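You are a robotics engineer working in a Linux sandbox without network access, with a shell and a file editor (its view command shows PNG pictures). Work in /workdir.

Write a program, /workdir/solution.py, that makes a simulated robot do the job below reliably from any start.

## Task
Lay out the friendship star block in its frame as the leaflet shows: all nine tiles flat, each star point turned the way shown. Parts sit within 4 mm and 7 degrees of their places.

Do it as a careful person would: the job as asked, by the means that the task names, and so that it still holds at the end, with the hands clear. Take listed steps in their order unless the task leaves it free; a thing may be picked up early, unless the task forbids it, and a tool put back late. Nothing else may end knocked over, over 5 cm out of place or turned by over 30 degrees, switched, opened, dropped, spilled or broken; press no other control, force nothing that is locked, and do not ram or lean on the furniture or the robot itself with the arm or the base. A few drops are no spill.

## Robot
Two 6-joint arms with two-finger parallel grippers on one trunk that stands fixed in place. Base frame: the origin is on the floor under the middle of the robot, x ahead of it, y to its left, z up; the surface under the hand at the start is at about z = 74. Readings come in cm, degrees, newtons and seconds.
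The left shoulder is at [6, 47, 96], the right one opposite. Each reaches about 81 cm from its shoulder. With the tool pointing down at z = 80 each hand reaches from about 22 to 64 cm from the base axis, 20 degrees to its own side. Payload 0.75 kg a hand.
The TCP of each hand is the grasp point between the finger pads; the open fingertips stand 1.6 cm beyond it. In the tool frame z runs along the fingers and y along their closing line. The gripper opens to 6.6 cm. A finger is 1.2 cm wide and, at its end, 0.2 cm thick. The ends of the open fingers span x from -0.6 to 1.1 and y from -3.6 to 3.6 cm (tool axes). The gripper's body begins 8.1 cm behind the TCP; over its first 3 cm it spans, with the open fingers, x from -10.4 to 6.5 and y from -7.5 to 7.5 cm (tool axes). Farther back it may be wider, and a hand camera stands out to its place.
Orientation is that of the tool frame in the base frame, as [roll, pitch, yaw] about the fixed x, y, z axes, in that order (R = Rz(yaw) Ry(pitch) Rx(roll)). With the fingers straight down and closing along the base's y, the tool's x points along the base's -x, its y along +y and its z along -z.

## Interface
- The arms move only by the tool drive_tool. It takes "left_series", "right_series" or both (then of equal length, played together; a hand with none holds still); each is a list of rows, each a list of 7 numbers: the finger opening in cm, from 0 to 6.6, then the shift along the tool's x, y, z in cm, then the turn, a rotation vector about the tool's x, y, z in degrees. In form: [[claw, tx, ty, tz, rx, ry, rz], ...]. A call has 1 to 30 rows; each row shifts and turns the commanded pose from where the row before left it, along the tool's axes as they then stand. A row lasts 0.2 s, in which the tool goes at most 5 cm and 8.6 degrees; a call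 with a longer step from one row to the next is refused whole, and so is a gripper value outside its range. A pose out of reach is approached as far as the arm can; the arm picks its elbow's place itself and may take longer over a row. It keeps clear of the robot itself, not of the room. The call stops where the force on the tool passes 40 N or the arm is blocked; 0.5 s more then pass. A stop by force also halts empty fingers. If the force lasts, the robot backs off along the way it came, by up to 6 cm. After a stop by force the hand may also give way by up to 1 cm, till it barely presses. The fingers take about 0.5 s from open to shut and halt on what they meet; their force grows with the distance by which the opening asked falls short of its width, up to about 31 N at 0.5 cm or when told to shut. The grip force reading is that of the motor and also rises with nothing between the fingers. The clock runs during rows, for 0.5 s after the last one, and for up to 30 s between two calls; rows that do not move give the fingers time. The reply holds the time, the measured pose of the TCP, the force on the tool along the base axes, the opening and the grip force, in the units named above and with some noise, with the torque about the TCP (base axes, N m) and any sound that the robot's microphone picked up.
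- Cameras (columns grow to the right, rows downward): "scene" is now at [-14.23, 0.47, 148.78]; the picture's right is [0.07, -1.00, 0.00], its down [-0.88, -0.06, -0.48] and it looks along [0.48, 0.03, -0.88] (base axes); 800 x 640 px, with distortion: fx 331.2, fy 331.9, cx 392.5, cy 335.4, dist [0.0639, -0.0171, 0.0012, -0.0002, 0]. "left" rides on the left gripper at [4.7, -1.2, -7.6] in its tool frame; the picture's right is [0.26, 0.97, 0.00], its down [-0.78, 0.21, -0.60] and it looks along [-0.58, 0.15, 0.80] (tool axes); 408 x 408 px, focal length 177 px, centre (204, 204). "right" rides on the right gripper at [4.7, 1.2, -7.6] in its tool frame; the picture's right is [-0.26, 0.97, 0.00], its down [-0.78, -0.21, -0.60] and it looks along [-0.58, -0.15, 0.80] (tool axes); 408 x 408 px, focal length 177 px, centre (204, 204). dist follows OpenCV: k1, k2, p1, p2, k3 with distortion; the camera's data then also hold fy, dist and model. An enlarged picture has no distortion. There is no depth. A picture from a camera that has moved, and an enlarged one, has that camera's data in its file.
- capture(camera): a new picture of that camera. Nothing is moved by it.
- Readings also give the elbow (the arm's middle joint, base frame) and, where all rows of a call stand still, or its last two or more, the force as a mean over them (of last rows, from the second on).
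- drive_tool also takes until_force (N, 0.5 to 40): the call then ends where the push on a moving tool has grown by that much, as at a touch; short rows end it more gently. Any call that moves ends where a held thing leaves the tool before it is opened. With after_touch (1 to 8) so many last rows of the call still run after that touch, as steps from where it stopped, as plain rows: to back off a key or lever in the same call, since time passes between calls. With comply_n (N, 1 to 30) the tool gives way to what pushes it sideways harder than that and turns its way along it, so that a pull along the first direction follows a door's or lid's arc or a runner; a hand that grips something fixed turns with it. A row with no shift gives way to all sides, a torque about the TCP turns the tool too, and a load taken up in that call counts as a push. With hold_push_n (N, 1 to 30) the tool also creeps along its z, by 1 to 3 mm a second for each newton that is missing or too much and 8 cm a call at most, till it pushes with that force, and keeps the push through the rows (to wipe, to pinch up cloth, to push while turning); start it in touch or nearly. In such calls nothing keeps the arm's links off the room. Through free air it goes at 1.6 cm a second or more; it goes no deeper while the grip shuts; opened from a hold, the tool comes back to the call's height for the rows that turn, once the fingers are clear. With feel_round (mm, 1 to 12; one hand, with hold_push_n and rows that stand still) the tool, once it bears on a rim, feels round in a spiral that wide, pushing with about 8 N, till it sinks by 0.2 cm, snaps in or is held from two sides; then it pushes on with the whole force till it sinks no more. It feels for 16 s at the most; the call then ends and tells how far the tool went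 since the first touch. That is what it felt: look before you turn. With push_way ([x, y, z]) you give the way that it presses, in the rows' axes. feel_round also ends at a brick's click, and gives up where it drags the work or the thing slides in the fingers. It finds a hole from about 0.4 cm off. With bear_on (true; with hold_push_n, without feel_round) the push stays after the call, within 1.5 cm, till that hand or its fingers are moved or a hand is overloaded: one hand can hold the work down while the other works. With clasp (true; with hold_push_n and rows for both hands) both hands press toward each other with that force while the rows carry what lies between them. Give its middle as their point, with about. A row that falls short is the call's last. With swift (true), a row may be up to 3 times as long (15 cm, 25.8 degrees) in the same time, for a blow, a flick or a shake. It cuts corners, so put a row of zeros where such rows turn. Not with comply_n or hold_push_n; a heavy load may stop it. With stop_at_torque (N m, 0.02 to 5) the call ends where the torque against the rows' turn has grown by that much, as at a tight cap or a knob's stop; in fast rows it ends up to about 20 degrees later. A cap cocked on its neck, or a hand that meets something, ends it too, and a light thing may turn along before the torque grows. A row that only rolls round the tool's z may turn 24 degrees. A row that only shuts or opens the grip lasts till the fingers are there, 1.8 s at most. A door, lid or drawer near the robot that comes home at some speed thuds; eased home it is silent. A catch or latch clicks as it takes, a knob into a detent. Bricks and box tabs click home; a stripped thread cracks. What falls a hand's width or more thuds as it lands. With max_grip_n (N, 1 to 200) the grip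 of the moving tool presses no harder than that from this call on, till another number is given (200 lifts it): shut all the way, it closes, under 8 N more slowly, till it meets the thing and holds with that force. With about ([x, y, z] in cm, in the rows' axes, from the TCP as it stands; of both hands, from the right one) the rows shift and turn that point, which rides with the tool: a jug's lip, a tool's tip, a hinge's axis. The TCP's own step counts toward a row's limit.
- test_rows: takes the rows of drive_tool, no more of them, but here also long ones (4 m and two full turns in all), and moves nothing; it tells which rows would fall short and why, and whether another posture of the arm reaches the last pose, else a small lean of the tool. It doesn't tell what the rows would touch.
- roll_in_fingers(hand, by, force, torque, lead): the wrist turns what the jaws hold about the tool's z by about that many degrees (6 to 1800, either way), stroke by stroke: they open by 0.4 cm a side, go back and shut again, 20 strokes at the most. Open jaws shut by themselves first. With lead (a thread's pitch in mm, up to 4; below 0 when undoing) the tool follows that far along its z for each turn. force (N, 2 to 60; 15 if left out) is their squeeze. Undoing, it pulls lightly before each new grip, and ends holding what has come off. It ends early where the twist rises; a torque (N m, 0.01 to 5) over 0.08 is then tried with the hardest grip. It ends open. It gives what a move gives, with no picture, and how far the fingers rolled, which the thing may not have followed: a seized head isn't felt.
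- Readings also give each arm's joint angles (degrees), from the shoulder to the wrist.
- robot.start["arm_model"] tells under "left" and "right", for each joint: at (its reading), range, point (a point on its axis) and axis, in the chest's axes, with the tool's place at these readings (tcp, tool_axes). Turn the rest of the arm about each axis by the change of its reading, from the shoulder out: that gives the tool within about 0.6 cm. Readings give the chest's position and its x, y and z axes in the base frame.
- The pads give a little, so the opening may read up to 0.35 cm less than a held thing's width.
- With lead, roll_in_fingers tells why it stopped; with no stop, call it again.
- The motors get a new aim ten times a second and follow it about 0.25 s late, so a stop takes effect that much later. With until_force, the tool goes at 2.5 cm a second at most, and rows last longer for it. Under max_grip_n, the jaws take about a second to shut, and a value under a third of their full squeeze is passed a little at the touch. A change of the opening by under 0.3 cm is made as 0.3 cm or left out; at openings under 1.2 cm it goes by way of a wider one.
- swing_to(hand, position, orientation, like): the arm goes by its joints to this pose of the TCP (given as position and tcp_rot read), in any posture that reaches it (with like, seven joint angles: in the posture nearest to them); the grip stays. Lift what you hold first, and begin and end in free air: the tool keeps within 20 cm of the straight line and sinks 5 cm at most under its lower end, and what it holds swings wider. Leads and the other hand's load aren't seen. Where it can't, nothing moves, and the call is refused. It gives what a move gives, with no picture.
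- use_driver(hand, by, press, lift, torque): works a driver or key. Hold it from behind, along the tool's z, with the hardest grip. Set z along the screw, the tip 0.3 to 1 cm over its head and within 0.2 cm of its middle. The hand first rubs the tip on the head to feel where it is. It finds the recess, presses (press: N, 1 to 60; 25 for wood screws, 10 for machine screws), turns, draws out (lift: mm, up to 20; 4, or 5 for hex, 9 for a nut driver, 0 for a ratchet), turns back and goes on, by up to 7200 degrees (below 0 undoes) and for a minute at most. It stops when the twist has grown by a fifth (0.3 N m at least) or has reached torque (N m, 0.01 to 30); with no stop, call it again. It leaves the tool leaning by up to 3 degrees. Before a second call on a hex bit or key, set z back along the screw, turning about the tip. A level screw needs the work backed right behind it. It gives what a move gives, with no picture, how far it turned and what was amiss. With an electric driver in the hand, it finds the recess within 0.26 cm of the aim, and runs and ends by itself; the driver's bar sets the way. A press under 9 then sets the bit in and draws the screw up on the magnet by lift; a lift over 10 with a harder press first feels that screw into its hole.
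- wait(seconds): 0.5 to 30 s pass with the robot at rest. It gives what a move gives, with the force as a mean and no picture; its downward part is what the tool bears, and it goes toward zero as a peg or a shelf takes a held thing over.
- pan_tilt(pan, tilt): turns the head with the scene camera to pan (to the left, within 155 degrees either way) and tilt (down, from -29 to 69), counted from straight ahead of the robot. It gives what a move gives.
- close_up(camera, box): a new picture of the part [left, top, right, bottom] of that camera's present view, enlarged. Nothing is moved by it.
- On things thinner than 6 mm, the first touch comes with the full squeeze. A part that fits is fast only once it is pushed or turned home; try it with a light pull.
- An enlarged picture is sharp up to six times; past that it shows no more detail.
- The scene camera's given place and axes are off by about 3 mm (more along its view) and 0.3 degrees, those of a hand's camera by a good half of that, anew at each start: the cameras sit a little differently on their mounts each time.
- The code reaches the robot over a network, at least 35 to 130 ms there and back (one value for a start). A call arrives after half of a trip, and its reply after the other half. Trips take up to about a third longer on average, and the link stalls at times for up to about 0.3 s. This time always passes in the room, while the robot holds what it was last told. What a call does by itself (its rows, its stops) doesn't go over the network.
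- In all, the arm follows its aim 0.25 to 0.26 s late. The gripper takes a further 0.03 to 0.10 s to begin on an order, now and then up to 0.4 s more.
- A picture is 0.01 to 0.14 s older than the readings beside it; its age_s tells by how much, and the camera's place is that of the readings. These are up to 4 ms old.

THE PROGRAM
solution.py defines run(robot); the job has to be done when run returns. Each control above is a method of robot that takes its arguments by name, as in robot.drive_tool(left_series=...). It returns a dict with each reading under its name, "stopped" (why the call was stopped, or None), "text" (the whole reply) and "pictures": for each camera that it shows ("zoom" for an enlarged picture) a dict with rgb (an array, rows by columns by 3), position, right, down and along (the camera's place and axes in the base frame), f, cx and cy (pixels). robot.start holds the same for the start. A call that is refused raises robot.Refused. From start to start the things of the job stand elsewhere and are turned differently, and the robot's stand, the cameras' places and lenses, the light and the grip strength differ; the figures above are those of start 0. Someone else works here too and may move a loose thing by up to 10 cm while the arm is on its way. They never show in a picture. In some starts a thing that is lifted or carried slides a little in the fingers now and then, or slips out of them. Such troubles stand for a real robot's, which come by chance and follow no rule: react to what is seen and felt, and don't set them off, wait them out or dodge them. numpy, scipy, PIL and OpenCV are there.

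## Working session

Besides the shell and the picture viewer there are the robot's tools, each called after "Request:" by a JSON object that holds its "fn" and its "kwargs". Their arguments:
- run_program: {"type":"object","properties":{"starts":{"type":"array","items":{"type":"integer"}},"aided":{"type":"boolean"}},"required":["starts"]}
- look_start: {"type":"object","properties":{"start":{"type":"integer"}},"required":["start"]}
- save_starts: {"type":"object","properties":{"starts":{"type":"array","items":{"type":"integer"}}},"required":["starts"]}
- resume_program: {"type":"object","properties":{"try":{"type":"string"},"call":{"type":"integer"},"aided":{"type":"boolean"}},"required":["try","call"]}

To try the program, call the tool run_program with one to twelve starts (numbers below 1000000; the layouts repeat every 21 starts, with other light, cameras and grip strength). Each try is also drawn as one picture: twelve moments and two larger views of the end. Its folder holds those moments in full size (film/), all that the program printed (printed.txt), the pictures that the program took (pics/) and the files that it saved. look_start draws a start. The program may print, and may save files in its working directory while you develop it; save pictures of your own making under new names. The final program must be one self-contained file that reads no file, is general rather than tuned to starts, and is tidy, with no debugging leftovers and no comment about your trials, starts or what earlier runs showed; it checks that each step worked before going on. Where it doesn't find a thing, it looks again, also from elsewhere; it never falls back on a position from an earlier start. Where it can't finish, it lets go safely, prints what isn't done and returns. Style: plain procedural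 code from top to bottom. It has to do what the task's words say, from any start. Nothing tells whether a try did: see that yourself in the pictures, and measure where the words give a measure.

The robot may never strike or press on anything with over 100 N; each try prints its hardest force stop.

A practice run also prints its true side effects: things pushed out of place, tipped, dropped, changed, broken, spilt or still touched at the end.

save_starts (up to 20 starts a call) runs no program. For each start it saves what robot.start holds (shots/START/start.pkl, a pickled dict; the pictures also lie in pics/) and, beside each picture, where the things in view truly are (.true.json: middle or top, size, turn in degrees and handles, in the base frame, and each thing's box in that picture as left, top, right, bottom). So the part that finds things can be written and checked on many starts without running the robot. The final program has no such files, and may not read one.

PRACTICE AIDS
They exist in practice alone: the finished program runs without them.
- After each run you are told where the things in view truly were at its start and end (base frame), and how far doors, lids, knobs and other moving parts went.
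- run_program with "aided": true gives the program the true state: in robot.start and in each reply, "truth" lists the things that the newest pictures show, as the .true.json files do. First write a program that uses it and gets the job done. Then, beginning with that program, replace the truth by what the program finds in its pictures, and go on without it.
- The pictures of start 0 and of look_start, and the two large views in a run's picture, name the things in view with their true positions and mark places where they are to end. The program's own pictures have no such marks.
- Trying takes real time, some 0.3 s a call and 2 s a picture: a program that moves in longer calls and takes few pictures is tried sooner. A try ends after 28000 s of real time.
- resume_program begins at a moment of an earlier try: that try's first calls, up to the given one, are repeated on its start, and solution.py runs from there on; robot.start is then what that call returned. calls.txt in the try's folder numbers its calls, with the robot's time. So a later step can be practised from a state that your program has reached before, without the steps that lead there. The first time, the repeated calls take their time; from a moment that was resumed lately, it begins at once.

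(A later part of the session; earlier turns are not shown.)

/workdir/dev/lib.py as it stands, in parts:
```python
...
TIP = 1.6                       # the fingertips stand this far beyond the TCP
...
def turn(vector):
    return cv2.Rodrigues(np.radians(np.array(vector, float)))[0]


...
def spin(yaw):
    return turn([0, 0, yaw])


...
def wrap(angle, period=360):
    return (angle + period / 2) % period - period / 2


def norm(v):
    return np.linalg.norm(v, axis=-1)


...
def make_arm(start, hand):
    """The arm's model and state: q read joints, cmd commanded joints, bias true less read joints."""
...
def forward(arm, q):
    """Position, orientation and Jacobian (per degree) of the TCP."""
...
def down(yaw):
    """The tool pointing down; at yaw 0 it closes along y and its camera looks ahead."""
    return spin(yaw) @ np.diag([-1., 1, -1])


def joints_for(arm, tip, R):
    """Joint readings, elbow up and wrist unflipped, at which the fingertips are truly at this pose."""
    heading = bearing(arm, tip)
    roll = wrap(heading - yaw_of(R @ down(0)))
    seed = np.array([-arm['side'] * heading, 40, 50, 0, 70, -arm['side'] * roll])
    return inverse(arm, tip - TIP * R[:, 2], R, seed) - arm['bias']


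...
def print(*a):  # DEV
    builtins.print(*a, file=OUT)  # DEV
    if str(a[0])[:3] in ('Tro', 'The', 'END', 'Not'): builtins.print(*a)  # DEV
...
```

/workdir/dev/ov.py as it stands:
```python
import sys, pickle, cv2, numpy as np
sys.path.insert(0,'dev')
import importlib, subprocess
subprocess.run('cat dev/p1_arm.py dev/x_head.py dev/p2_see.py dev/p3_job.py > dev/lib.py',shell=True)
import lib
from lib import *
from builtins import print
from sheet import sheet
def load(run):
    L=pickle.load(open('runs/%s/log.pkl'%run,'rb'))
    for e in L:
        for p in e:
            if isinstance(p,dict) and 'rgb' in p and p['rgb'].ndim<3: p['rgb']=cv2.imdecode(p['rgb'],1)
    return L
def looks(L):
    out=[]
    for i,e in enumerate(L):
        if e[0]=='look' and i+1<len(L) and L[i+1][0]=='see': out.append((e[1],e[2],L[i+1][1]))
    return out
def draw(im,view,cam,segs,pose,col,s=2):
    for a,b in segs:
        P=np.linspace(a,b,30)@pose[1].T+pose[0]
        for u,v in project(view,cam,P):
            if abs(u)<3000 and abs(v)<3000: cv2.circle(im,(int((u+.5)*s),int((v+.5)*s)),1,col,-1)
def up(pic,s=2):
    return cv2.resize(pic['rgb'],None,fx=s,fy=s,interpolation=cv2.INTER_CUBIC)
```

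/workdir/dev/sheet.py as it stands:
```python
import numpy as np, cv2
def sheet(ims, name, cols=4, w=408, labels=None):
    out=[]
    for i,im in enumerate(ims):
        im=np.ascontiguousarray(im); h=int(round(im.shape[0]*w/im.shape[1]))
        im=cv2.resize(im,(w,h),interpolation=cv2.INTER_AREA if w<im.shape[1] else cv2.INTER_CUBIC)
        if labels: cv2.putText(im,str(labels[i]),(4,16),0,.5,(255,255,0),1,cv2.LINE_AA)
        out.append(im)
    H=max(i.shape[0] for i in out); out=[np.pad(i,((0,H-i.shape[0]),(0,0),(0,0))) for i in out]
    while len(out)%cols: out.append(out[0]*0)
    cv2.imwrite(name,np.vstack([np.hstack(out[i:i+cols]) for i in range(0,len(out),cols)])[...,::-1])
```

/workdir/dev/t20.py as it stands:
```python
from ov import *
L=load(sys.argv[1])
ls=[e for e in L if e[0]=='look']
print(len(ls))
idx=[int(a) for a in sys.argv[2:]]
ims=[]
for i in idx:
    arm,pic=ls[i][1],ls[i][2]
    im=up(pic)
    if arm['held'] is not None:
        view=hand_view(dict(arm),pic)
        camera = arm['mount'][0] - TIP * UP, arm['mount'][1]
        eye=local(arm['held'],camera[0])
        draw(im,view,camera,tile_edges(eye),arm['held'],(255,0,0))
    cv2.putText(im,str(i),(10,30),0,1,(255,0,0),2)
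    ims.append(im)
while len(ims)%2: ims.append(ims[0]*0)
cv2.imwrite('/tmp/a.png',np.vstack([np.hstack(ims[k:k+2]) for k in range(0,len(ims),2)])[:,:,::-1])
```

View /tmp/a.png

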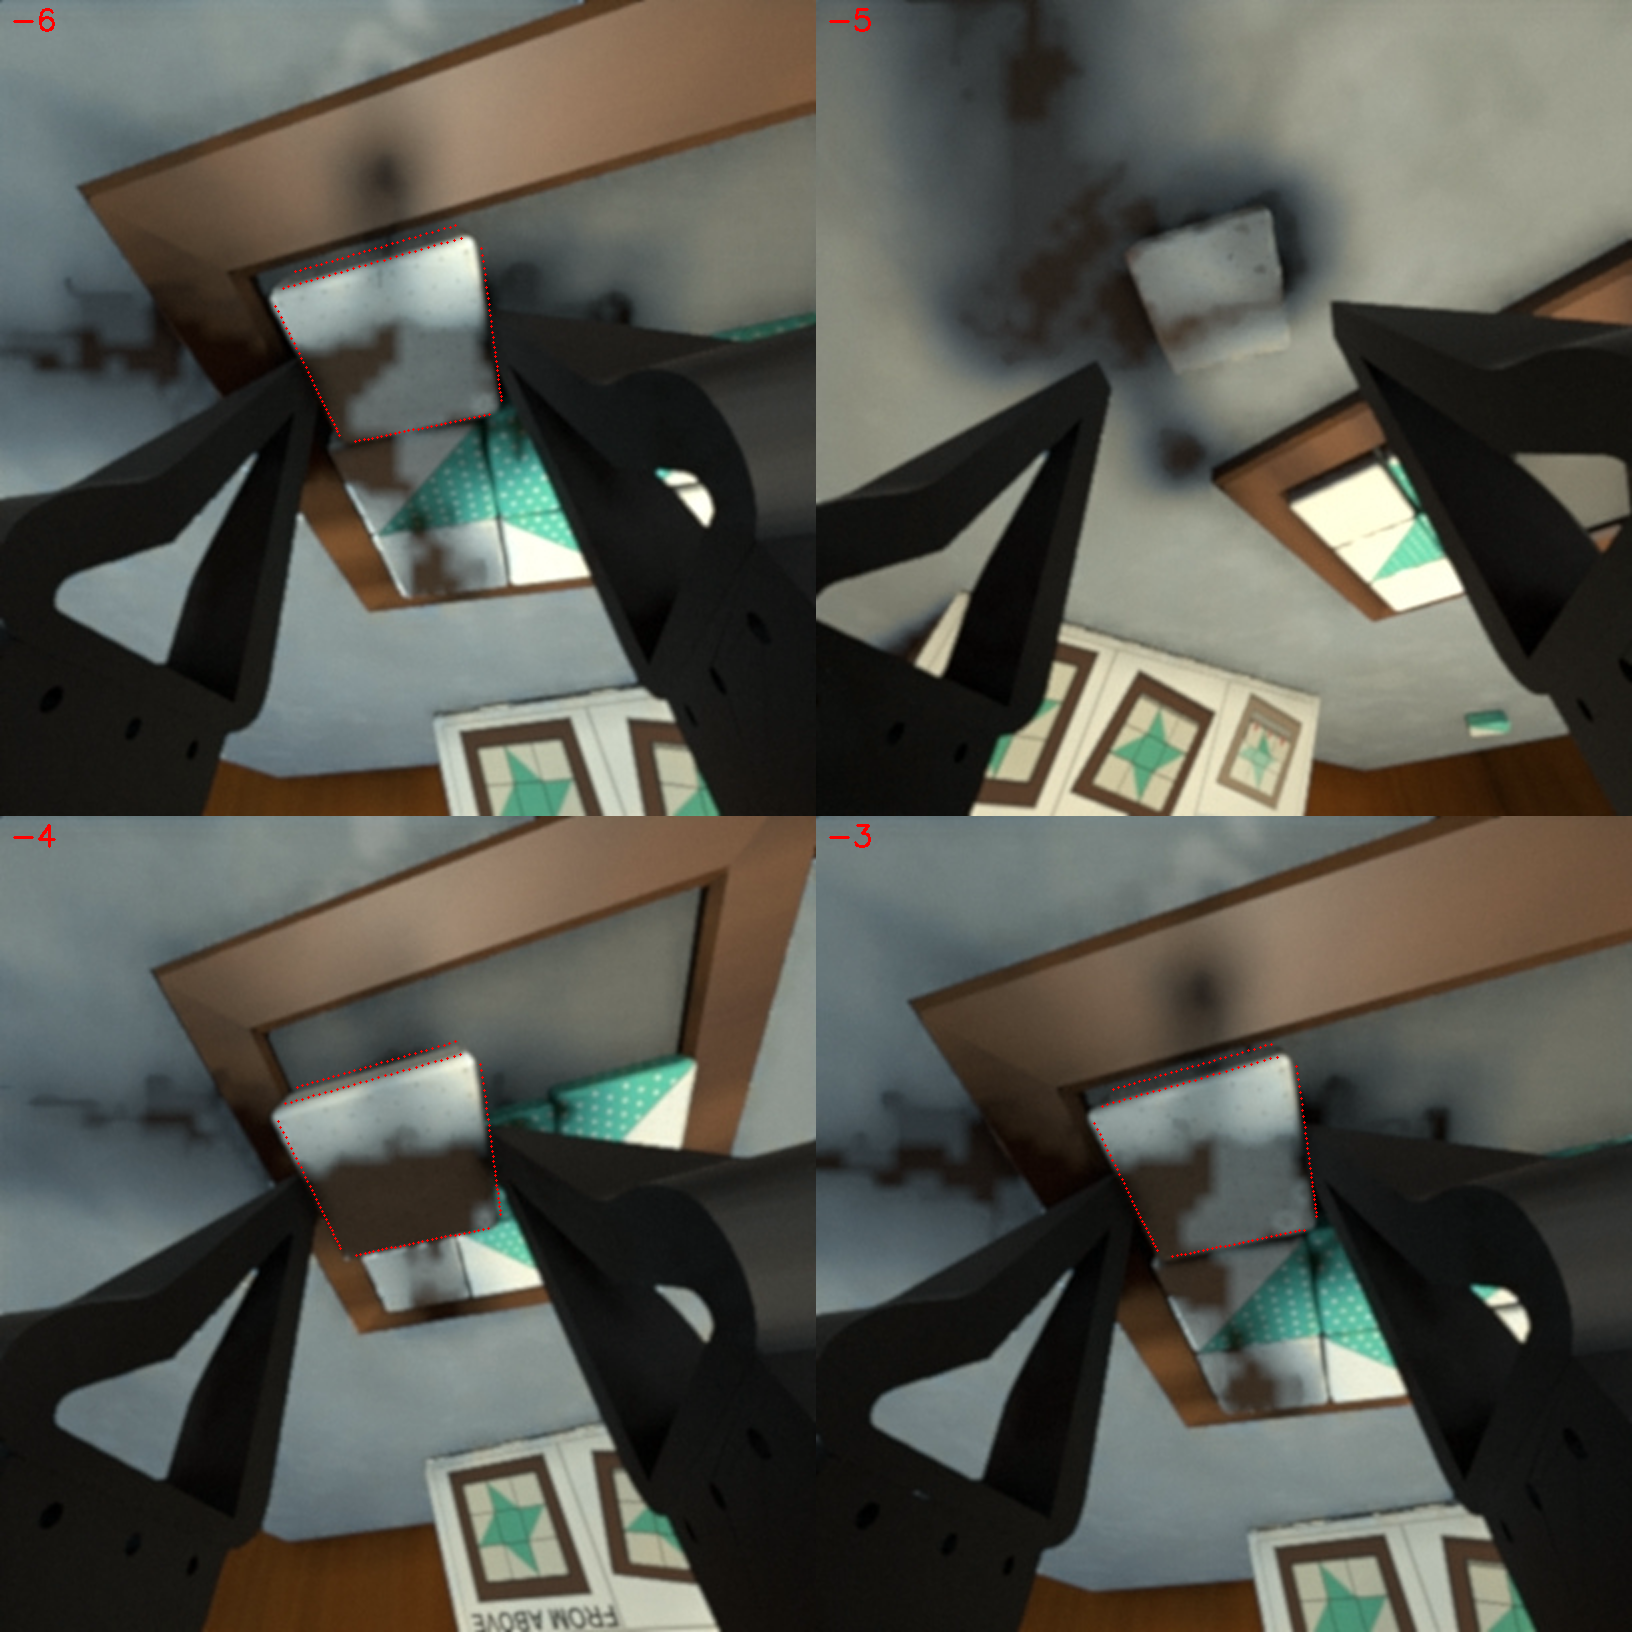

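```bash
cd /workdir && for s in 15 6 7 8 5; do echo "== $s"; grep -n -B6 -A2 "^Trouble" runs/013_start$s/log.txt | cut -c1-200; done
```

```text
== 15
9-   grip 4.97 [-0.09 -0.03 -0.11]
10-survey [-0.18  0.14] [61.18 -5.15] 0.7 9 
11-shift right point [ 44.78 -19.06  75.6 ] to [ 41.  -34.   75.6] cost 0.2
12-   see point True [1.   0.78 1.   1.  ] [-0.64 -0.27 -0.  ] 0.9 bias [-0.24 -0.04 -0.07  0.77  0.14  3.62]
13-   lower 0 [ 0.83 -0.13  1.15] trim 0.07
14-   lower 1 [-0.38  0.09  1.09] trim -0.17
15:Trouble: the hand does not come down where it should
16-survey [-0.5   0.01] [60.86 -5.29] 0.7 9 
17-shift right point [ 41.53 -24.51  75.6 ] to [ 40.  -34.   75.6] cost 0.2
--
65-   slid [-0.61 -0.1 ] height 0.33 depth 0.49 tilt [ 0.24 -0.09  0.24]
66-survey [-0.59  0.69] [ 44.9  -15.99] -1.2 9 co f 4.49 -5.19 y0.3 t1.2 | po f 4.57 -0.00 y0.0 t0.7
67-lay [0 2] corner [ 50.92 -33.21  75.6 ] entry [-0.6  -0.76] True
68-   see corner True [1.   1.   0.83 1.   0.89] [ 0.28  0.24 -0.  ] 0.3 bias [-0.45 -0.03 -0.01  1.76 -0.6   4.22]
69-   lower 0 [ 0.05 -0.1   0.02] trim -0.03
70-   grip 4.97 [ 0.16 -0.01 -0.02]
71:Trouble: a move was stopped: stopped in row 3 (right hand): the held thing left the tool; the commanded pose is now the measured one
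72-survey [-0.45  0.81] [ 45.04 -15.87] -1.2 9 co f 4.48 -5.18 y0.2 t1.2 | po f 4.57 -0.00 y0.0 t0.7
73-lay [0 2] corner [ 51.13 -33.09  75.6 ] entry [-0.6  -0.76] True
--
112-survey [-0.41  0.76] [ 45.23 -15.99] -1.0 9 co f 5.22 -5.19 y-0.1 t1.1 | po f 5.20 -0.06 y0.1 t0.6 | co f 4.95 5.13 y2.8 t1.2 | po f -0.01 -5.11 y0.6 t0.9 | ce f -0.00 0.03 y0.4 t0.6
113-lay [1 2] point [34.    1.91 75.6 ] entry [-0.89 -0.79] True
114-   see point True [1. 1. 1. 1.] [-0.08  0.15 -0.  ] 0.2 bias [-0.32 -0.02 -0.06  1.79 -0.61  4.44]
115-   lower 0 [-0.23 -0.25 -0.55] trim -0.25
116-   lower 1 [ 0.14  0.12 -0.09] trim -0.01
117-   grip 4.97 [ 0.16  0.11 -0.13]
118:Trouble: a move was stopped: stopped in row 11 (right hand): the held thing left the tool; the commanded pose is now the measured one
119-survey [-0.45  0.84] [ 45.18 -15.92] -1.0 9 co f 5.22 -5.19 y-0.1 t1.4 | po f 5.21 -0.06 y0.0 t0.6 | co f 4.96 5.13 y2.7 t1.1 | po f -0.01 -5.16 y0.6 t1.0 | ce f 0.00 -0.03 y0.8 t0.8 | po f -1.54 
120-shift left corner [50.82 13.71 75.6 ] to [34.   2.  75.6] cost 0.2
--
126-   grip 4.98 [ 0.13 -0.04 -0.14]
127-survey [-0.51  0.8 ] [ 45.13 -15.96] -1.0 9 co f 5.22 -5.18 y-0.1 t1.1 | po f 5.21 -0.06 y0.1 t0.7 | co f 4.96 5.13 y2.8 t1.1 | po f -0.01 -5.16 y0.7 t1.0 | ce f 0.01 -0.03 y0.8 t0.9 | po f -1.54 
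128-lay [2 0] corner [33.56  1.92 75.6 ] entry [-0.77 -0.6 ] False
129-   see corner True [1.   1.   1.   1.   0.83] [ 0.15  0.09 -0.  ] 0.3 bias [-0.3  -0.03 -0.05  1.79 -0.59  4.49]
130-   lower 0 [ 0.03 -0.09 -0.01] trim -0.02
131-   grip 4.97 [ 0.13  0.04 -0.02]
132:Trouble: a move was stopped: stopped in row 5 (right hand): the held thing left the tool; the commanded pose is now the measured one
133-survey [-0.44  0.84] [ 45.24 -15.92] -0.9 9 co f 5.22 -5.19 y-0.1 t1.3 | po f 5.21 -0.06 y0.0 t0.6 | co f 4.96 5.13 y2.7 t1.2 | po f -0.01 -5.15 y0.5 t1.0 | ce f 0.00 -0.03 y0.7 t0.8 | po f -1.54 
134-shift right corner [35.79 -3.38 76.28] to [34.   2.  75.6] cost 0.7
== 6
9-survey [ 0.11 -0.1 ] [59.01 -6.11] -0.8 9 
10-shift right point [ 41.38 -23.65  75.6 ] to [ 41.  -34.   75.6] cost 0.1
11-   see point False [0.67 0.33 0.17 0.61 0.67] [ 1.36  1.   -0.  ] -0.3 bias [ 0.06 -0.16  0.15  0.75  1.84  0.15]
12-   see point False [0.56 0.67 0.39 0.5  0.61] [-0.51  1.06 -0.  ] 0.1 bias [-0.09 -0.06  0.   -0.01  0.58  0.79]
13-   see point False [0.   0.33 0.   0.2  0.  ] [-0.43  1.79  0.  ] 0.1 bias [-0.15 -0.03  0.06 -0.89  0.96  0.99]
14-   see point False [0.33 0.28 0.33 0.28 0.56] [1.26 1.06 0.  ] -0.0 bias [ 0.02 -0.07  0.18  0.64  1.79  0.33]
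15:Trouble: the point is not where it was seen
16-survey [ 0.11 -0.1 ] [59.01 -6.11] -0.8 9 
17-shift right point [ 42.85 -14.89  75.6 ] to [ 42.  -34.   75.6] cost 0.1
--
61-lay [0 2] corner [ 50.33 -41.05  75.6 ] entry [-0.6 -0.7] True
62-   see corner True [1.   0.94 1.   1.   0.61] [ 0.27  0.1  -0.  ] 0.1 bias [-0.07 -0.05  0.08  1.79 -0.56 -0.64]
63-   lower 0 [-0.3  -0.13 -0.31] trim -0.02
64-   lower 1 [0.26 0.04 0.23] trim 0.22
65-   lower 2 [-0.11 -0.08 -0.06] trim 0.04
66-   grip 4.97 [-0.06 -0.07 -0.07]
67:Trouble: a move was stopped: stopped in row 9 (right hand): the held thing left the tool; the commanded pose is now the measured one
68-survey [0.34 0.23] [ 44.35 -15.56] -0.5 9 co f 4.71 -5.18 y0.0 t1.3 s0.57 0.33 | po f 4.94 -0.05 y0.0 t0.4 | co a 2.47 -7.06 y14.4 t19.4 s0.75 0.94
69-shift right corner [ 46.76 -22.65  76.85] to [ 53.  -34.   75.6] cost 1.6
--
84-   slid [-0.63 -0.06] height 0.77 depth 0.62 tilt [ 0.3  -0.59  0.46]
85-survey [0.16 0.27] [ 44.15 -15.54] -0.6 9 co f 4.71 -5.19 y0.6 t1.3 | po f 4.88 -0.07 y0.4 t0.6 | co f 4.47 5.09 y0.3 t0.8
86-lay [1 0] point [ 42.07 -33.93  75.6 ] entry [-1.13 -0.6 ] False
87-   see point True [1.   0.78 1.   0.94] [ 0.25  0.03 -0.  ] -0.1 bias [ 0.01 -0.02  0.07  1.54 -0.5  -0.6 ]
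88-   lower 0 [ 0.05 -0.01 -0.02] trim 0.07
89-   grip 4.97 [ 0.09 -0.02 -0.04]
90:Trouble: a move was stopped: stopped in row 25 (right hand): the held thing left the tool; the commanded pose is now the measured one
91-survey [0.28 0.29] [ 44.28 -15.53] -0.6 9 co f 4.75 -5.19 y0.5 t1.0 | po f 4.88 -0.07 y0.5 t0.8 | co f 4.47 5.09 y0.3 t0.8 | po a -0.84 -5.30 y21.8 t7.6
92-shift right point [ 43.38 -20.82  76.34] to [ 43.  -34.   75.6] cost 0.4
--
151-   held [1.   0.25 1.   1.   0.  ] [ 0.1  -0.01 -0.58] [-0.07 -0.01 -0.02] [ 0.01 -0.14 -0.01] 4.97
152-   see frame True [1.   1.   0.97 0.81 0.   0.72 1.   0.18] [0.12 0.05 0.  ] -0.0 bias [ 0.05  0.01  0.02  1.68 -0.52 -0.61]
153-   lower 0 [ 0.06 -0.04  0.14] trim -0.08
154-   lower 1 [0.23 0.18 0.18] trim -0.19
155-   lower 2 [-0.31 -0.22 -0.22] trim -0.33
156-   lower 3 [0.24 0.24 0.17] trim -0.16
157:Trouble: the hand does not come down where it should
158-survey [0.14 0.16] [ 44.14 -15.65] -0.6 9 co f 5.17 -5.19 y-0.2 t1.4 | po f 5.11 -0.08 y0.3 t0.3 s0.91 1.00 | co f 5.15 5.04 y0.1 t1.1 | po f -0.02 -5.21 y0.3 t0.8 | ce f -0.10 -0.10 y0.3 t0.9 | p
159-lay [2 0] corner [ 38.68 -34.33  75.6 ] entry [-0.86 -0.6 ] False
== 7
72-   slid [-0.6  -0.05] height 0.98 depth 0.65 tilt [ 0.47 -0.33  0.34]
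73-survey [0.08 0.14] [ 36.57 -13.13] 1.6 9 co f 4.98 -5.20 y0.5 t1.7 | po f 4.68 -0.08 y0.2 t1.6 | co f 4.54 5.06 y-0.5 t1.2
74-lay [1 0] point [ 31.21 -31.82  75.6 ] entry [-1.16 -0.6 ] False
75-   see point True [1.   0.94 0.94 1.  ] [ 0.12 -0.01 -0.  ] 0.0 bias [ 0.03 -0.03 -0.02  0.2  -0.7   1.32]
76-   lower 0 [ 0.06  0.05 -0.04] trim -0.07
77-   grip 4.98 [ 0.11  0.08 -0.05]
78:Trouble: a move was stopped: stopped in row 6 (right hand): the held thing left the tool; the commanded pose is now the measured one
79-survey [0.14 0.13] [ 36.64 -13.14] 1.6 9 co f 4.98 -5.20 y0.4 t1.7 | po f 4.68 -0.08 y0.2 t1.5 | co f 4.54 5.06 y-0.5 t1.2 | po a -4.33 -14.12 y45.0 t9.9
80-shift right point [ 32.7  -27.37  76.44] to [ 33.  -31.   75.6] cost 0.1
--
163-lay [2 2] corner [27.94  5.17 75.6 ] entry [-0.83 -0.89] True
164-   see corner True [1.   1.   0.94 1.  ] [ 0.08 -0.05  0.  ] 0.1 bias [ 0.05  0.   -0.04  0.25 -0.57  1.36]
165-   lower 0 [-0.11 -0.24 -0.16] trim 0.21
166-   lower 1 [0.06 0.22 0.17] trim 0.34
167-   lower 2 [-0.02 -0.22 -0.31] trim 0.20
168-   lower 3 [0.04 0.17 0.4 ] trim 0.44
169:Trouble: the hand does not come down where it should
170-survey [0.15 0.09] [ 36.72 -13.16] 1.8 9 co f 5.25 -5.19 y-0.3 t1.2 | po f 5.22 -0.05 y-0.0 t0.8 | co f 5.10 5.14 y2.1 t1.5 | po f 0.11 -5.19 y-0.2 t1.2 s0.91 1.00 | ce f 0.10 -0.07 y0.2 t1.0 s0.8
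171-lay [2 2] corner [27.98  5.14 75.6 ] entry [-0.83 -0.89] True
== 8
108-   held [1.   0.8  1.   0.   0.33] [ 0.35 -0.   -0.55] [-0.   -0.   -0.02] [ 0.01 -0.21 -0.01] 4.96
109-   see frame True [1.   1.   0.6  1.   0.   0.9  1.   0.72] [ 0.3  -0.22 -0.  ] 0.2 bias [ 0.28  0.13  0.14 -2.81 -0.25  2.42]
110-   lower 0 [-0.13 -0.02  0.14] trim -0.04
111-   lower 1 [-0.12 -0.03 -0.2 ] trim -0.16
112-   lower 2 [0.18 0.24 0.35] trim 0.00
113-   lower 3 [-0.15 -0.34 -0.33] trim -0.24
114:Trouble: the hand does not come down where it should
115-survey [-0.21  0.07] [ 39.74 -13.73] -7.9 9 co f 5.26 -5.20 y-0.2 t1.0 | po f 5.11 -0.03 y2.1 t1.3 | co f 4.75 5.10 y2.7 t1.4 | po f 0.04 -5.20 y0.0 t0.8 | ce f -0.22 0.01 y0.1 t0.8
116-lay [1 2] point [ 55.98 -23.12  75.6 ] entry [-1.09 -0.77] True
== 5
14-survey [0.39 0.01] [55.67  1.11] -6.7 9 
15-pull [55.67  1.11 74.  ] [42. 14. 74.] [-9.19  2.75  0.92]
16-   see frame False [0.36 0.   0.68 0.   1.   0.   0.18 0.  ] [ 0.36 -0.04  0.  ] 0.2 bias [ 0.1  -0.07  0.1   0.73  1.81 -2.02]
17-   see frame False [0.72 0.14 0.58 0.   0.66 0.14 0.32 0.  ] [ 0.58 -1.83  0.  ] 0.5 bias [-0.08 -0.14  0.18 -0.8   2.58 -1.18]
18-   see frame False [0.9  0.   0.62 0.   0.69 0.   0.24 0.  ] [ 0.46 -0.05  0.  ] 0.2 bias [ 0.1  -0.07  0.09  0.96  1.51 -2.  ]
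19-   see frame False [0.72 0.   0.7  0.   0.93 0.   0.18 0.  ] [ 0.61 -0.07  0.  ] 0.1 bias [ 0.14  0.01  0.13  0.56  1.33 -1.71]
20:Trouble: the frame is not where it was seen
21-survey [0.39 0.01] [57.26  8.11] -7.7 9 
22-pull [57.26  8.11 74.  ] [45. 17. 74.] [-2.75  9.19  0.92]
```

```bash
cd /workdir && for s in 15 1 6 7 9 16 2 3 4 5 8; do f=runs/013_start$s/log.txt; echo "== $s shifts $(grep -c ^shift $f) lays $(grep -c ^lay $f) slips $(grep -c 'left the tool' $f) nudges $(grep -c ^nudge $f)"; python - $f <<'EOF'
import sys,re,numpy as np
for l in open(sys.argv[1]):
    if l.startswith('   held'):
        v=[np.array(x.split(),float) for x in re.findall(r'\[(.*?)\]',l)]
        if abs(v[2]).max()>.17 or abs(v[3]).max()>1: print(l.rstrip()[:150])
EOF
done
```

```text
== 15 shifts 11 lays 11 slips 3 nudges 0
   held [0.8  1.   0.   1.   0.17] [ 0.24 -0.   -0.42] [ 0.07 -0.    0.2 ] [ 0.    0.19 -0.02] 4.97
   held [0.82 0.94 0.   1.   0.  ] [ 0.17  0.01 -0.45] [-0.01  0.01  0.2 ] [-0.01  0.19  0.01] 4.97
   held [0.82 1.   1.   1.   1.  ] [ 0.11 -0.02 -0.31] [-0.03 -0.02  0.19] [ 0.01  0.06 -0.01] 4.97
== 1 shifts 11 lays 18 slips 4 nudges 0
== 6 shifts 12 lays 12 slips 2 nudges 0
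== 7 shifts 10 lays 11 slips 1 nudges 0
   held [0.9  0.94 0.75 1.   1.  ] [ 0.6  -0.02 -0.61] [ 0.23 -0.02  0.04] [ 0.   -0.28 -0.01] 4.98
== 9 shifts 10 lays 9 slips 0 nudges 0
== 16 shifts 8 lays 9 slips 0 nudges 0
== 2 shifts 8 lays 9 slips 0 nudges 0
== 3 shifts 7 lays 9 slips 0 nudges 0
== 4 shifts 8 lays 9 slips 0 nudges 0
== 5 shifts 8 lays 9 slips 0 nudges 0
== 8 shifts 9 lays 10 slips 0 nudges 0
   held [0.89 0.67 1.   1.   1.  ] [-0.17 -0.02 -0.6 ] [-0.24 -0.02 -0.  ] [ 0.   -0.18  0.  ] 4.96
```

```bash
cd /workdir && cat > dev/t21.py <<'EOF'
from ov import *
st=pickle.load(open('shots/17/start.pkl','rb'))
print({k:v for k,v in st['arm_model']['left'].items()})
arm=make_arm(st,'left')
for lean in (0,20,30,36,42,46,50,55,60):
    out=[]
    for head in (0,10,20,30):
        best=None
        for d in np.arange(55,82,.25):
            tip=np.array([6+d,47,74.8]); R=spin(head)@turn([0,-lean,0])@down(0)
            q=joints_for(arm,tip,R); p,RR,_=forward(arm,q)
            if norm(p+TIP*RR[:,2]-tip)<.05 and q[1]<67.5: best=(d,q)
        out.append('%s %s'%(best[0],best[1][[1,2,4]].round(0)) if best else '-')
    print(lean,out)
import json,glob
for s in range(20):
    T=json.load(open(glob.glob('shots/%d/pics/*scene.true.json'%s)[0]))
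    T=T if isinstance(T,list) else T.get('things',T)
    r=[]
    for t in T:
        if 'tile' in t['name']:
            p=np.array(t['middle'][:2]); ds=[norm(p-[6,47*k]) for k in (1,-1)]; k=np.argmin(ds)
            b=np.degrees(np.arctan2(p[1]-47*(1,-1)[k],p[0]-6))
            if min(ds)>64: r.append('(%.0f,%.0f) d%.1f off%.0f'%(*p,min(ds),wrap(b-t['turn_deg'] if 'turn_deg' in t else b-t['turn'],90)))
    print(s,r)
EOF
python dev/t21.py
```

```text
{'at': [62.67, 30.63, 0.0, 49.2, 0.07, 101.45, 62.31], 'range': [[-175.0, 175.0], [-104.0, 70.0], [0.0, 0.0], [2.0, 178.0], [-175.0, 175.0], [-105.0, 126.0], [-175.0, 175.0]], 'point': [[6.0, 47.0, -4.81], [6.0, 47.0, 0.0], [6.0, 47.0, 0.0], [15.37, 28.87, 22.78], [24.41, 11.38, 26.31], [28.93, 2.64, 28.08], [28.81, 2.84, 17.61]], 'axis': [[0.0, 0.0, -1.0], [0.8884, 0.4591, 0.0], [0.0, 0.0, 0.0], [0.8884, 0.4591, 0.0], [-0.4519, 0.8744, -0.1766], [0.8885, 0.459, -0.0012], [0.0113, -0.0192, 0.9998]], 'slides': [False, False, False, False, False, False, False], 'tcp': [28.71, 3.02, 8.11], 'tool_axes': [[-0.9999, 0.0056, 0.0106], [0.0058, 0.9998, 0.0192], [-0.0105, 0.0192, -0.9998]]}
0 ['59.25 [66. 35. 78.]', '59.25 [66. 35. 78.]', '59.25 [66. 35. 78.]', '59.25 [66. 35. 78.]']
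20 ['66.5 [67. 37. 56.]', '66.25 [67. 38. 56.]', '66.0 [67. 37. 58.]', '65.25 [67. 38. 60.]']
30 ['69.5 [67. 39. 43.]', '69.25 [67. 40. 44.]', '68.75 [67. 39. 47.]', '67.75 [67. 40. 50.]']
36 ['71.0 [67. 42. 35.]', '70.75 [67. 42. 36.]', '70.0 [67. 42. 39.]', '69.0 [67. 42. 45.]']
42 ['72.25 [67. 45. 26.]', '72.0 [67. 44. 28.]', '71.0 [67. 46. 32.]', '69.75 [67. 45. 39.]']
46 ['72.75 [67. 48. 19.]', '72.5 [67. 47. 22.]', '71.75 [67. 47. 29.]', '70.25 [67. 47. 37.]']
50 ['73.25 [67. 50. 13.]', '73.0 [67. 49. 17.]', '72.0 [67. 50. 25.]', '70.5 [67. 49. 34.]']
55 ['73.75 [67. 52.  5.]', '73.25 [67. 53. 12.]', '72.25 [67. 53. 23.]', '70.5 [67. 53. 33.]']
60 ['73.75 [67. 56. -3.]', '73.25 [67. 57. 12.]', '72.25 [67. 56. 23.]', '70.5 [67. 56. 34.]']Traceback (most recent call last):
  File "/workdir/dev/t21.py", line 22, in <module>
    p=np.array(t['middle'][:2]); ds=[norm(p-[6,47*k]) for k in (1,-1)]; k=np.argmin(ds)
               ~^^^^^^^^^^
KeyError: 'middle'
```

```bash
cd /workdir && cat shots/17/pics/*scene.true.json | head -c 700; echo; grep -n "cost [2-9]" runs/013_start*/log.txt
```

```text
{"time_s": 0.0, "things": [{"name": "block frame", "centre": [57.9, -14.8, 74.8], "size": [21.2, 21.2, 1.6], "yaw": 88.0, "tilt": 0, "foot_top_z": [74.0, 75.6], "box": [386, 218, 463, 275]}, {"name": "corner tile", "centre": [33.2, 11.2, 74.8], "size": [5.1, 5.1, 1.6], "yaw": 123.0, "tilt": 0, "foot_top_z": [74.0, 75.6], "box": [321, 309, 348, 333]}, {"name": "star point tile", "centre": [33.2, -29.2, 74.8], "size": [5.1, 5.1, 1.6], "yaw": 33.0, "tilt": 0, "foot_top_z": [74.0, 75.6], "box": [473, 300, 501, 323]}, {"name": "corner tile", "centre": [56.6, -39.6, 74.8], "size": [5.1, 5.1, 1.6], "yaw": 40.0, "tilt": 0, "foot_top_z": [74.0, 75.6], "box": [493, 234, 517, 255]}, {"name":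 "star poin
runs/013_start15/log.txt:28:shift left corner [67.32 12.04 75.6 ] to [51.  13.  75.6] cost 4.2
runs/013_start16/log.txt:20:shift left corner [71.08 24.5  75.6 ] to [61.  36.  75.6] cost 2.9
runs/013_start17/log.txt:27:shift left corner [67.12 10.44 75.6 ] to [58.  26.  75.6] cost 4.5
runs/013_start17/log.txt:33:shift left corner [69.18 10.24 75.6 ] to [58.  26.  75.6] cost 4.4
runs/013_start2/log.txt:21:shift right point [ 63.87 -11.44  75.6 ] to [ 55.  -40.   75.6] cost 2.3
runs/013_start7/log.txt:28:shift left point [63.1   6.74 75.6 ] to [57.  23.  75.6] cost 2.2
runs/013_start9/log.txt:15:shift right corner [61.84 -0.85 75.6 ] to [ 56.  -29.   75.6] cost 2.7
runs/013_start9/log.txt:37:shift left point [70.98 22.94 75.6 ] to [61.  34.  75.6] cost 2.9
```

```bash
cd /workdir && python dev/t20.py 013_start17 -2 -1
```

```text
6
```

View /tmp/a.png

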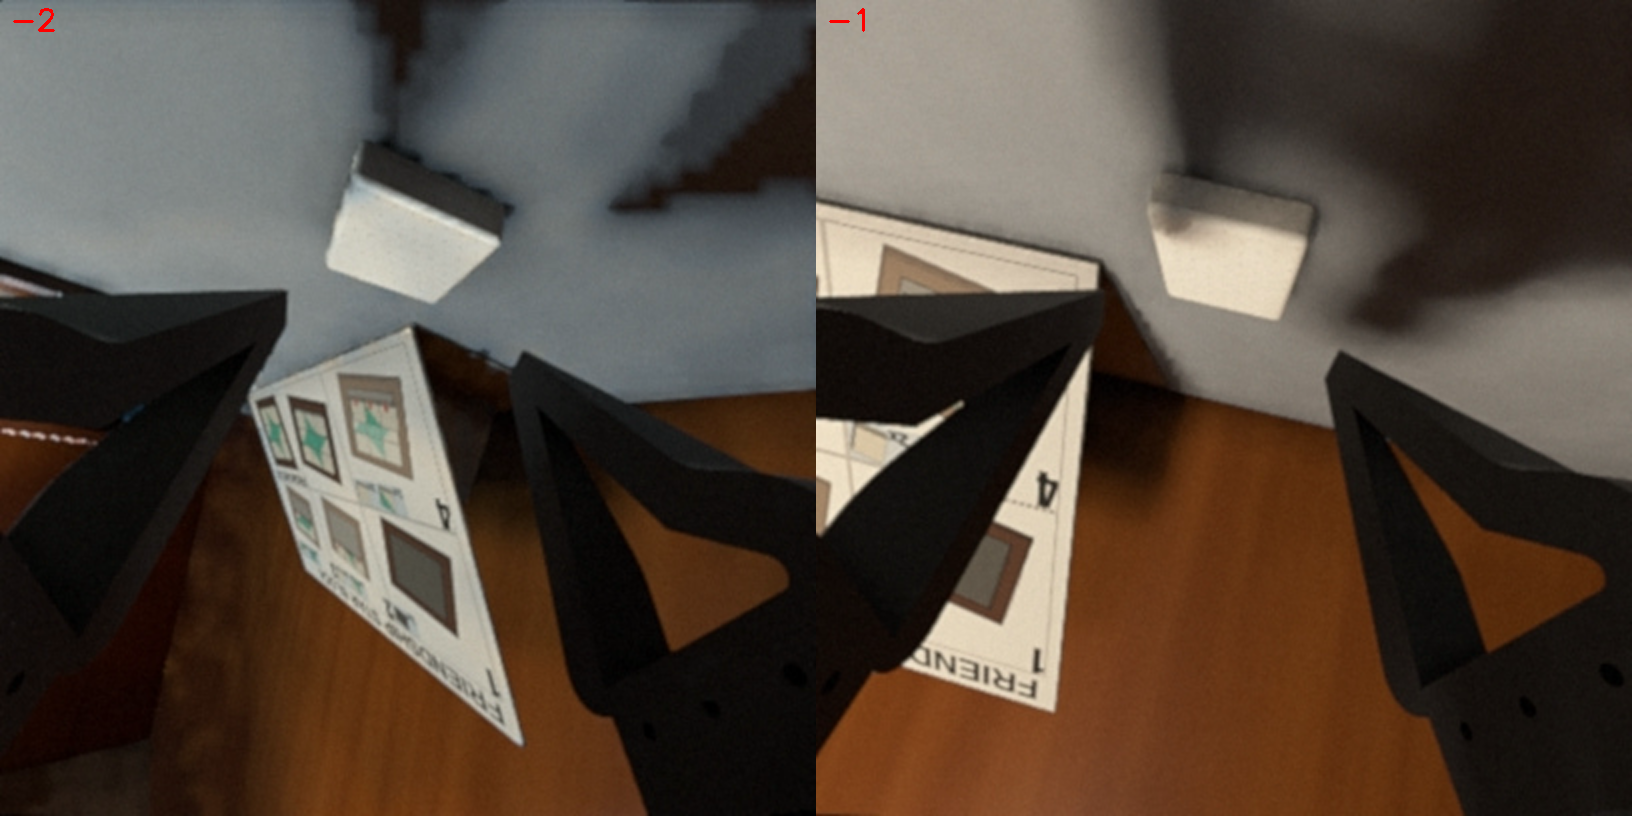

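```bash
cd /workdir && cat > dev/t21.py <<'EOF'
from ov import *
import json,glob
allp=[]
for s in range(20):
    T=json.load(open(glob.glob('shots/%d/pics/*scene.true.json'%s)[0]))['things']
    r=[]
    for t in T:
        if 'tile' in t['name']:
            p=np.array(t['centre'][:2]); ds=[norm(p-[6,47*k]) for k in (1,-1)]; k=np.argmin(ds); allp.append(p)
            b=np.degrees(np.arctan2(p[1]-47*(1,-1)[k],p[0]-6))
            if min(ds)>64: r.append('(%.0f,%.0f) d%.1f off%.0f'%(*p,min(ds),wrap(b-t['yaw'],90)))
    print(s,r,[ (t['name'],t['centre'],t['size'],t['yaw']) for t in T if 'tile' not in t['name'] and 'frame' not in t['name']])
allp=np.array(allp); print(allp.min(0),allp.max(0))
EOF
python dev/t21.py; cat runs/013_start17/calls.txt | sed -n 60,90p | tr '\n' ';'
```

```text
0 ['(67,29) d64.0 off-42'] []
1 ['(65,11) d69.3 off-8', '(70,24) d68.5 off-2', '(63,-14) d65.4 off32'] []
2 ['(64,-11) d68.3 off-32', '(64,16) d65.6 off15'] []
3 [] []
4 [] []
5 ['(68,-22) d66.8 off21', '(69,31) d64.8 off5'] []
6 ['(67,27) d64.4 off30'] []
7 ['(63,6) d70.0 off15', '(72,-34) d67.4 off6', '(62,-11) d66.5 off2'] []
8 ['(60,10) d65.6 off-9'] [('star block leaflet', [80.7, -9.4, 87.3], [42.0, 19.3, 26.5], -88.0)]
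9 ['(70,23) d68.8 off36', '(60,10) d65.4 off-15', '(62,-1) d72.2 off-1'] []
10 [] [('star block leaflet', [80.2, -6.4, 87.3], [42.0, 19.3, 26.5], -93.0)]
11 [] []
12 ['(58,6) d66.4 off14', '(65,20) d64.4 off-15'] []
13 ['(66,-20) d65.7 off25'] []
14 ['(61,9) d67.0 off-2'] []
15 ['(68,12) d70.6 off-42'] []
16 ['(71,25) d68.8 off-38'] []
17 ['(67,10) d71.3 off-45'] []
18 ['(62,12) d65.3 off-5'] []
19 ['(67,16) d68.3 off12', '(64,7) d70.5 off-3'] []
[ 27. -51.] [72.2 37.6]
60 95.5 s drive_tool;61 96.9 s drive_tool;62 98.6 s drive_tool;63 101.8 s drive_tool;64 102.0 s close_up;65 102.8 s close_up;66 109.0 s drive_tool;67 109.2 s capture;68 110.1 s drive_tool;69 111.2 s drive_tool;70 112.4 s drive_tool;71 114.0 s drive_tool;72 115.3 s drive_tool;73 117.0 s drive_tool;74 122.0 s drive_tool;75 122.2 s close_up;76 123.0 s close_up;77 129.4 s drive_tool;78 129.6 s capture;79 130.7 s drive_tool;80 132.0 s drive_tool;81 133.2 s drive_tool;82 134.9 s drive_tool;83 136.4 s drive_tool;84 137.8 s drive_tool;85 142.3 s drive_tool;86 142.4 s close_up;87 143.2 s close_up;88 146.6 s close_up;89 147.3 s close_up;90 150.1 s close_up;
```

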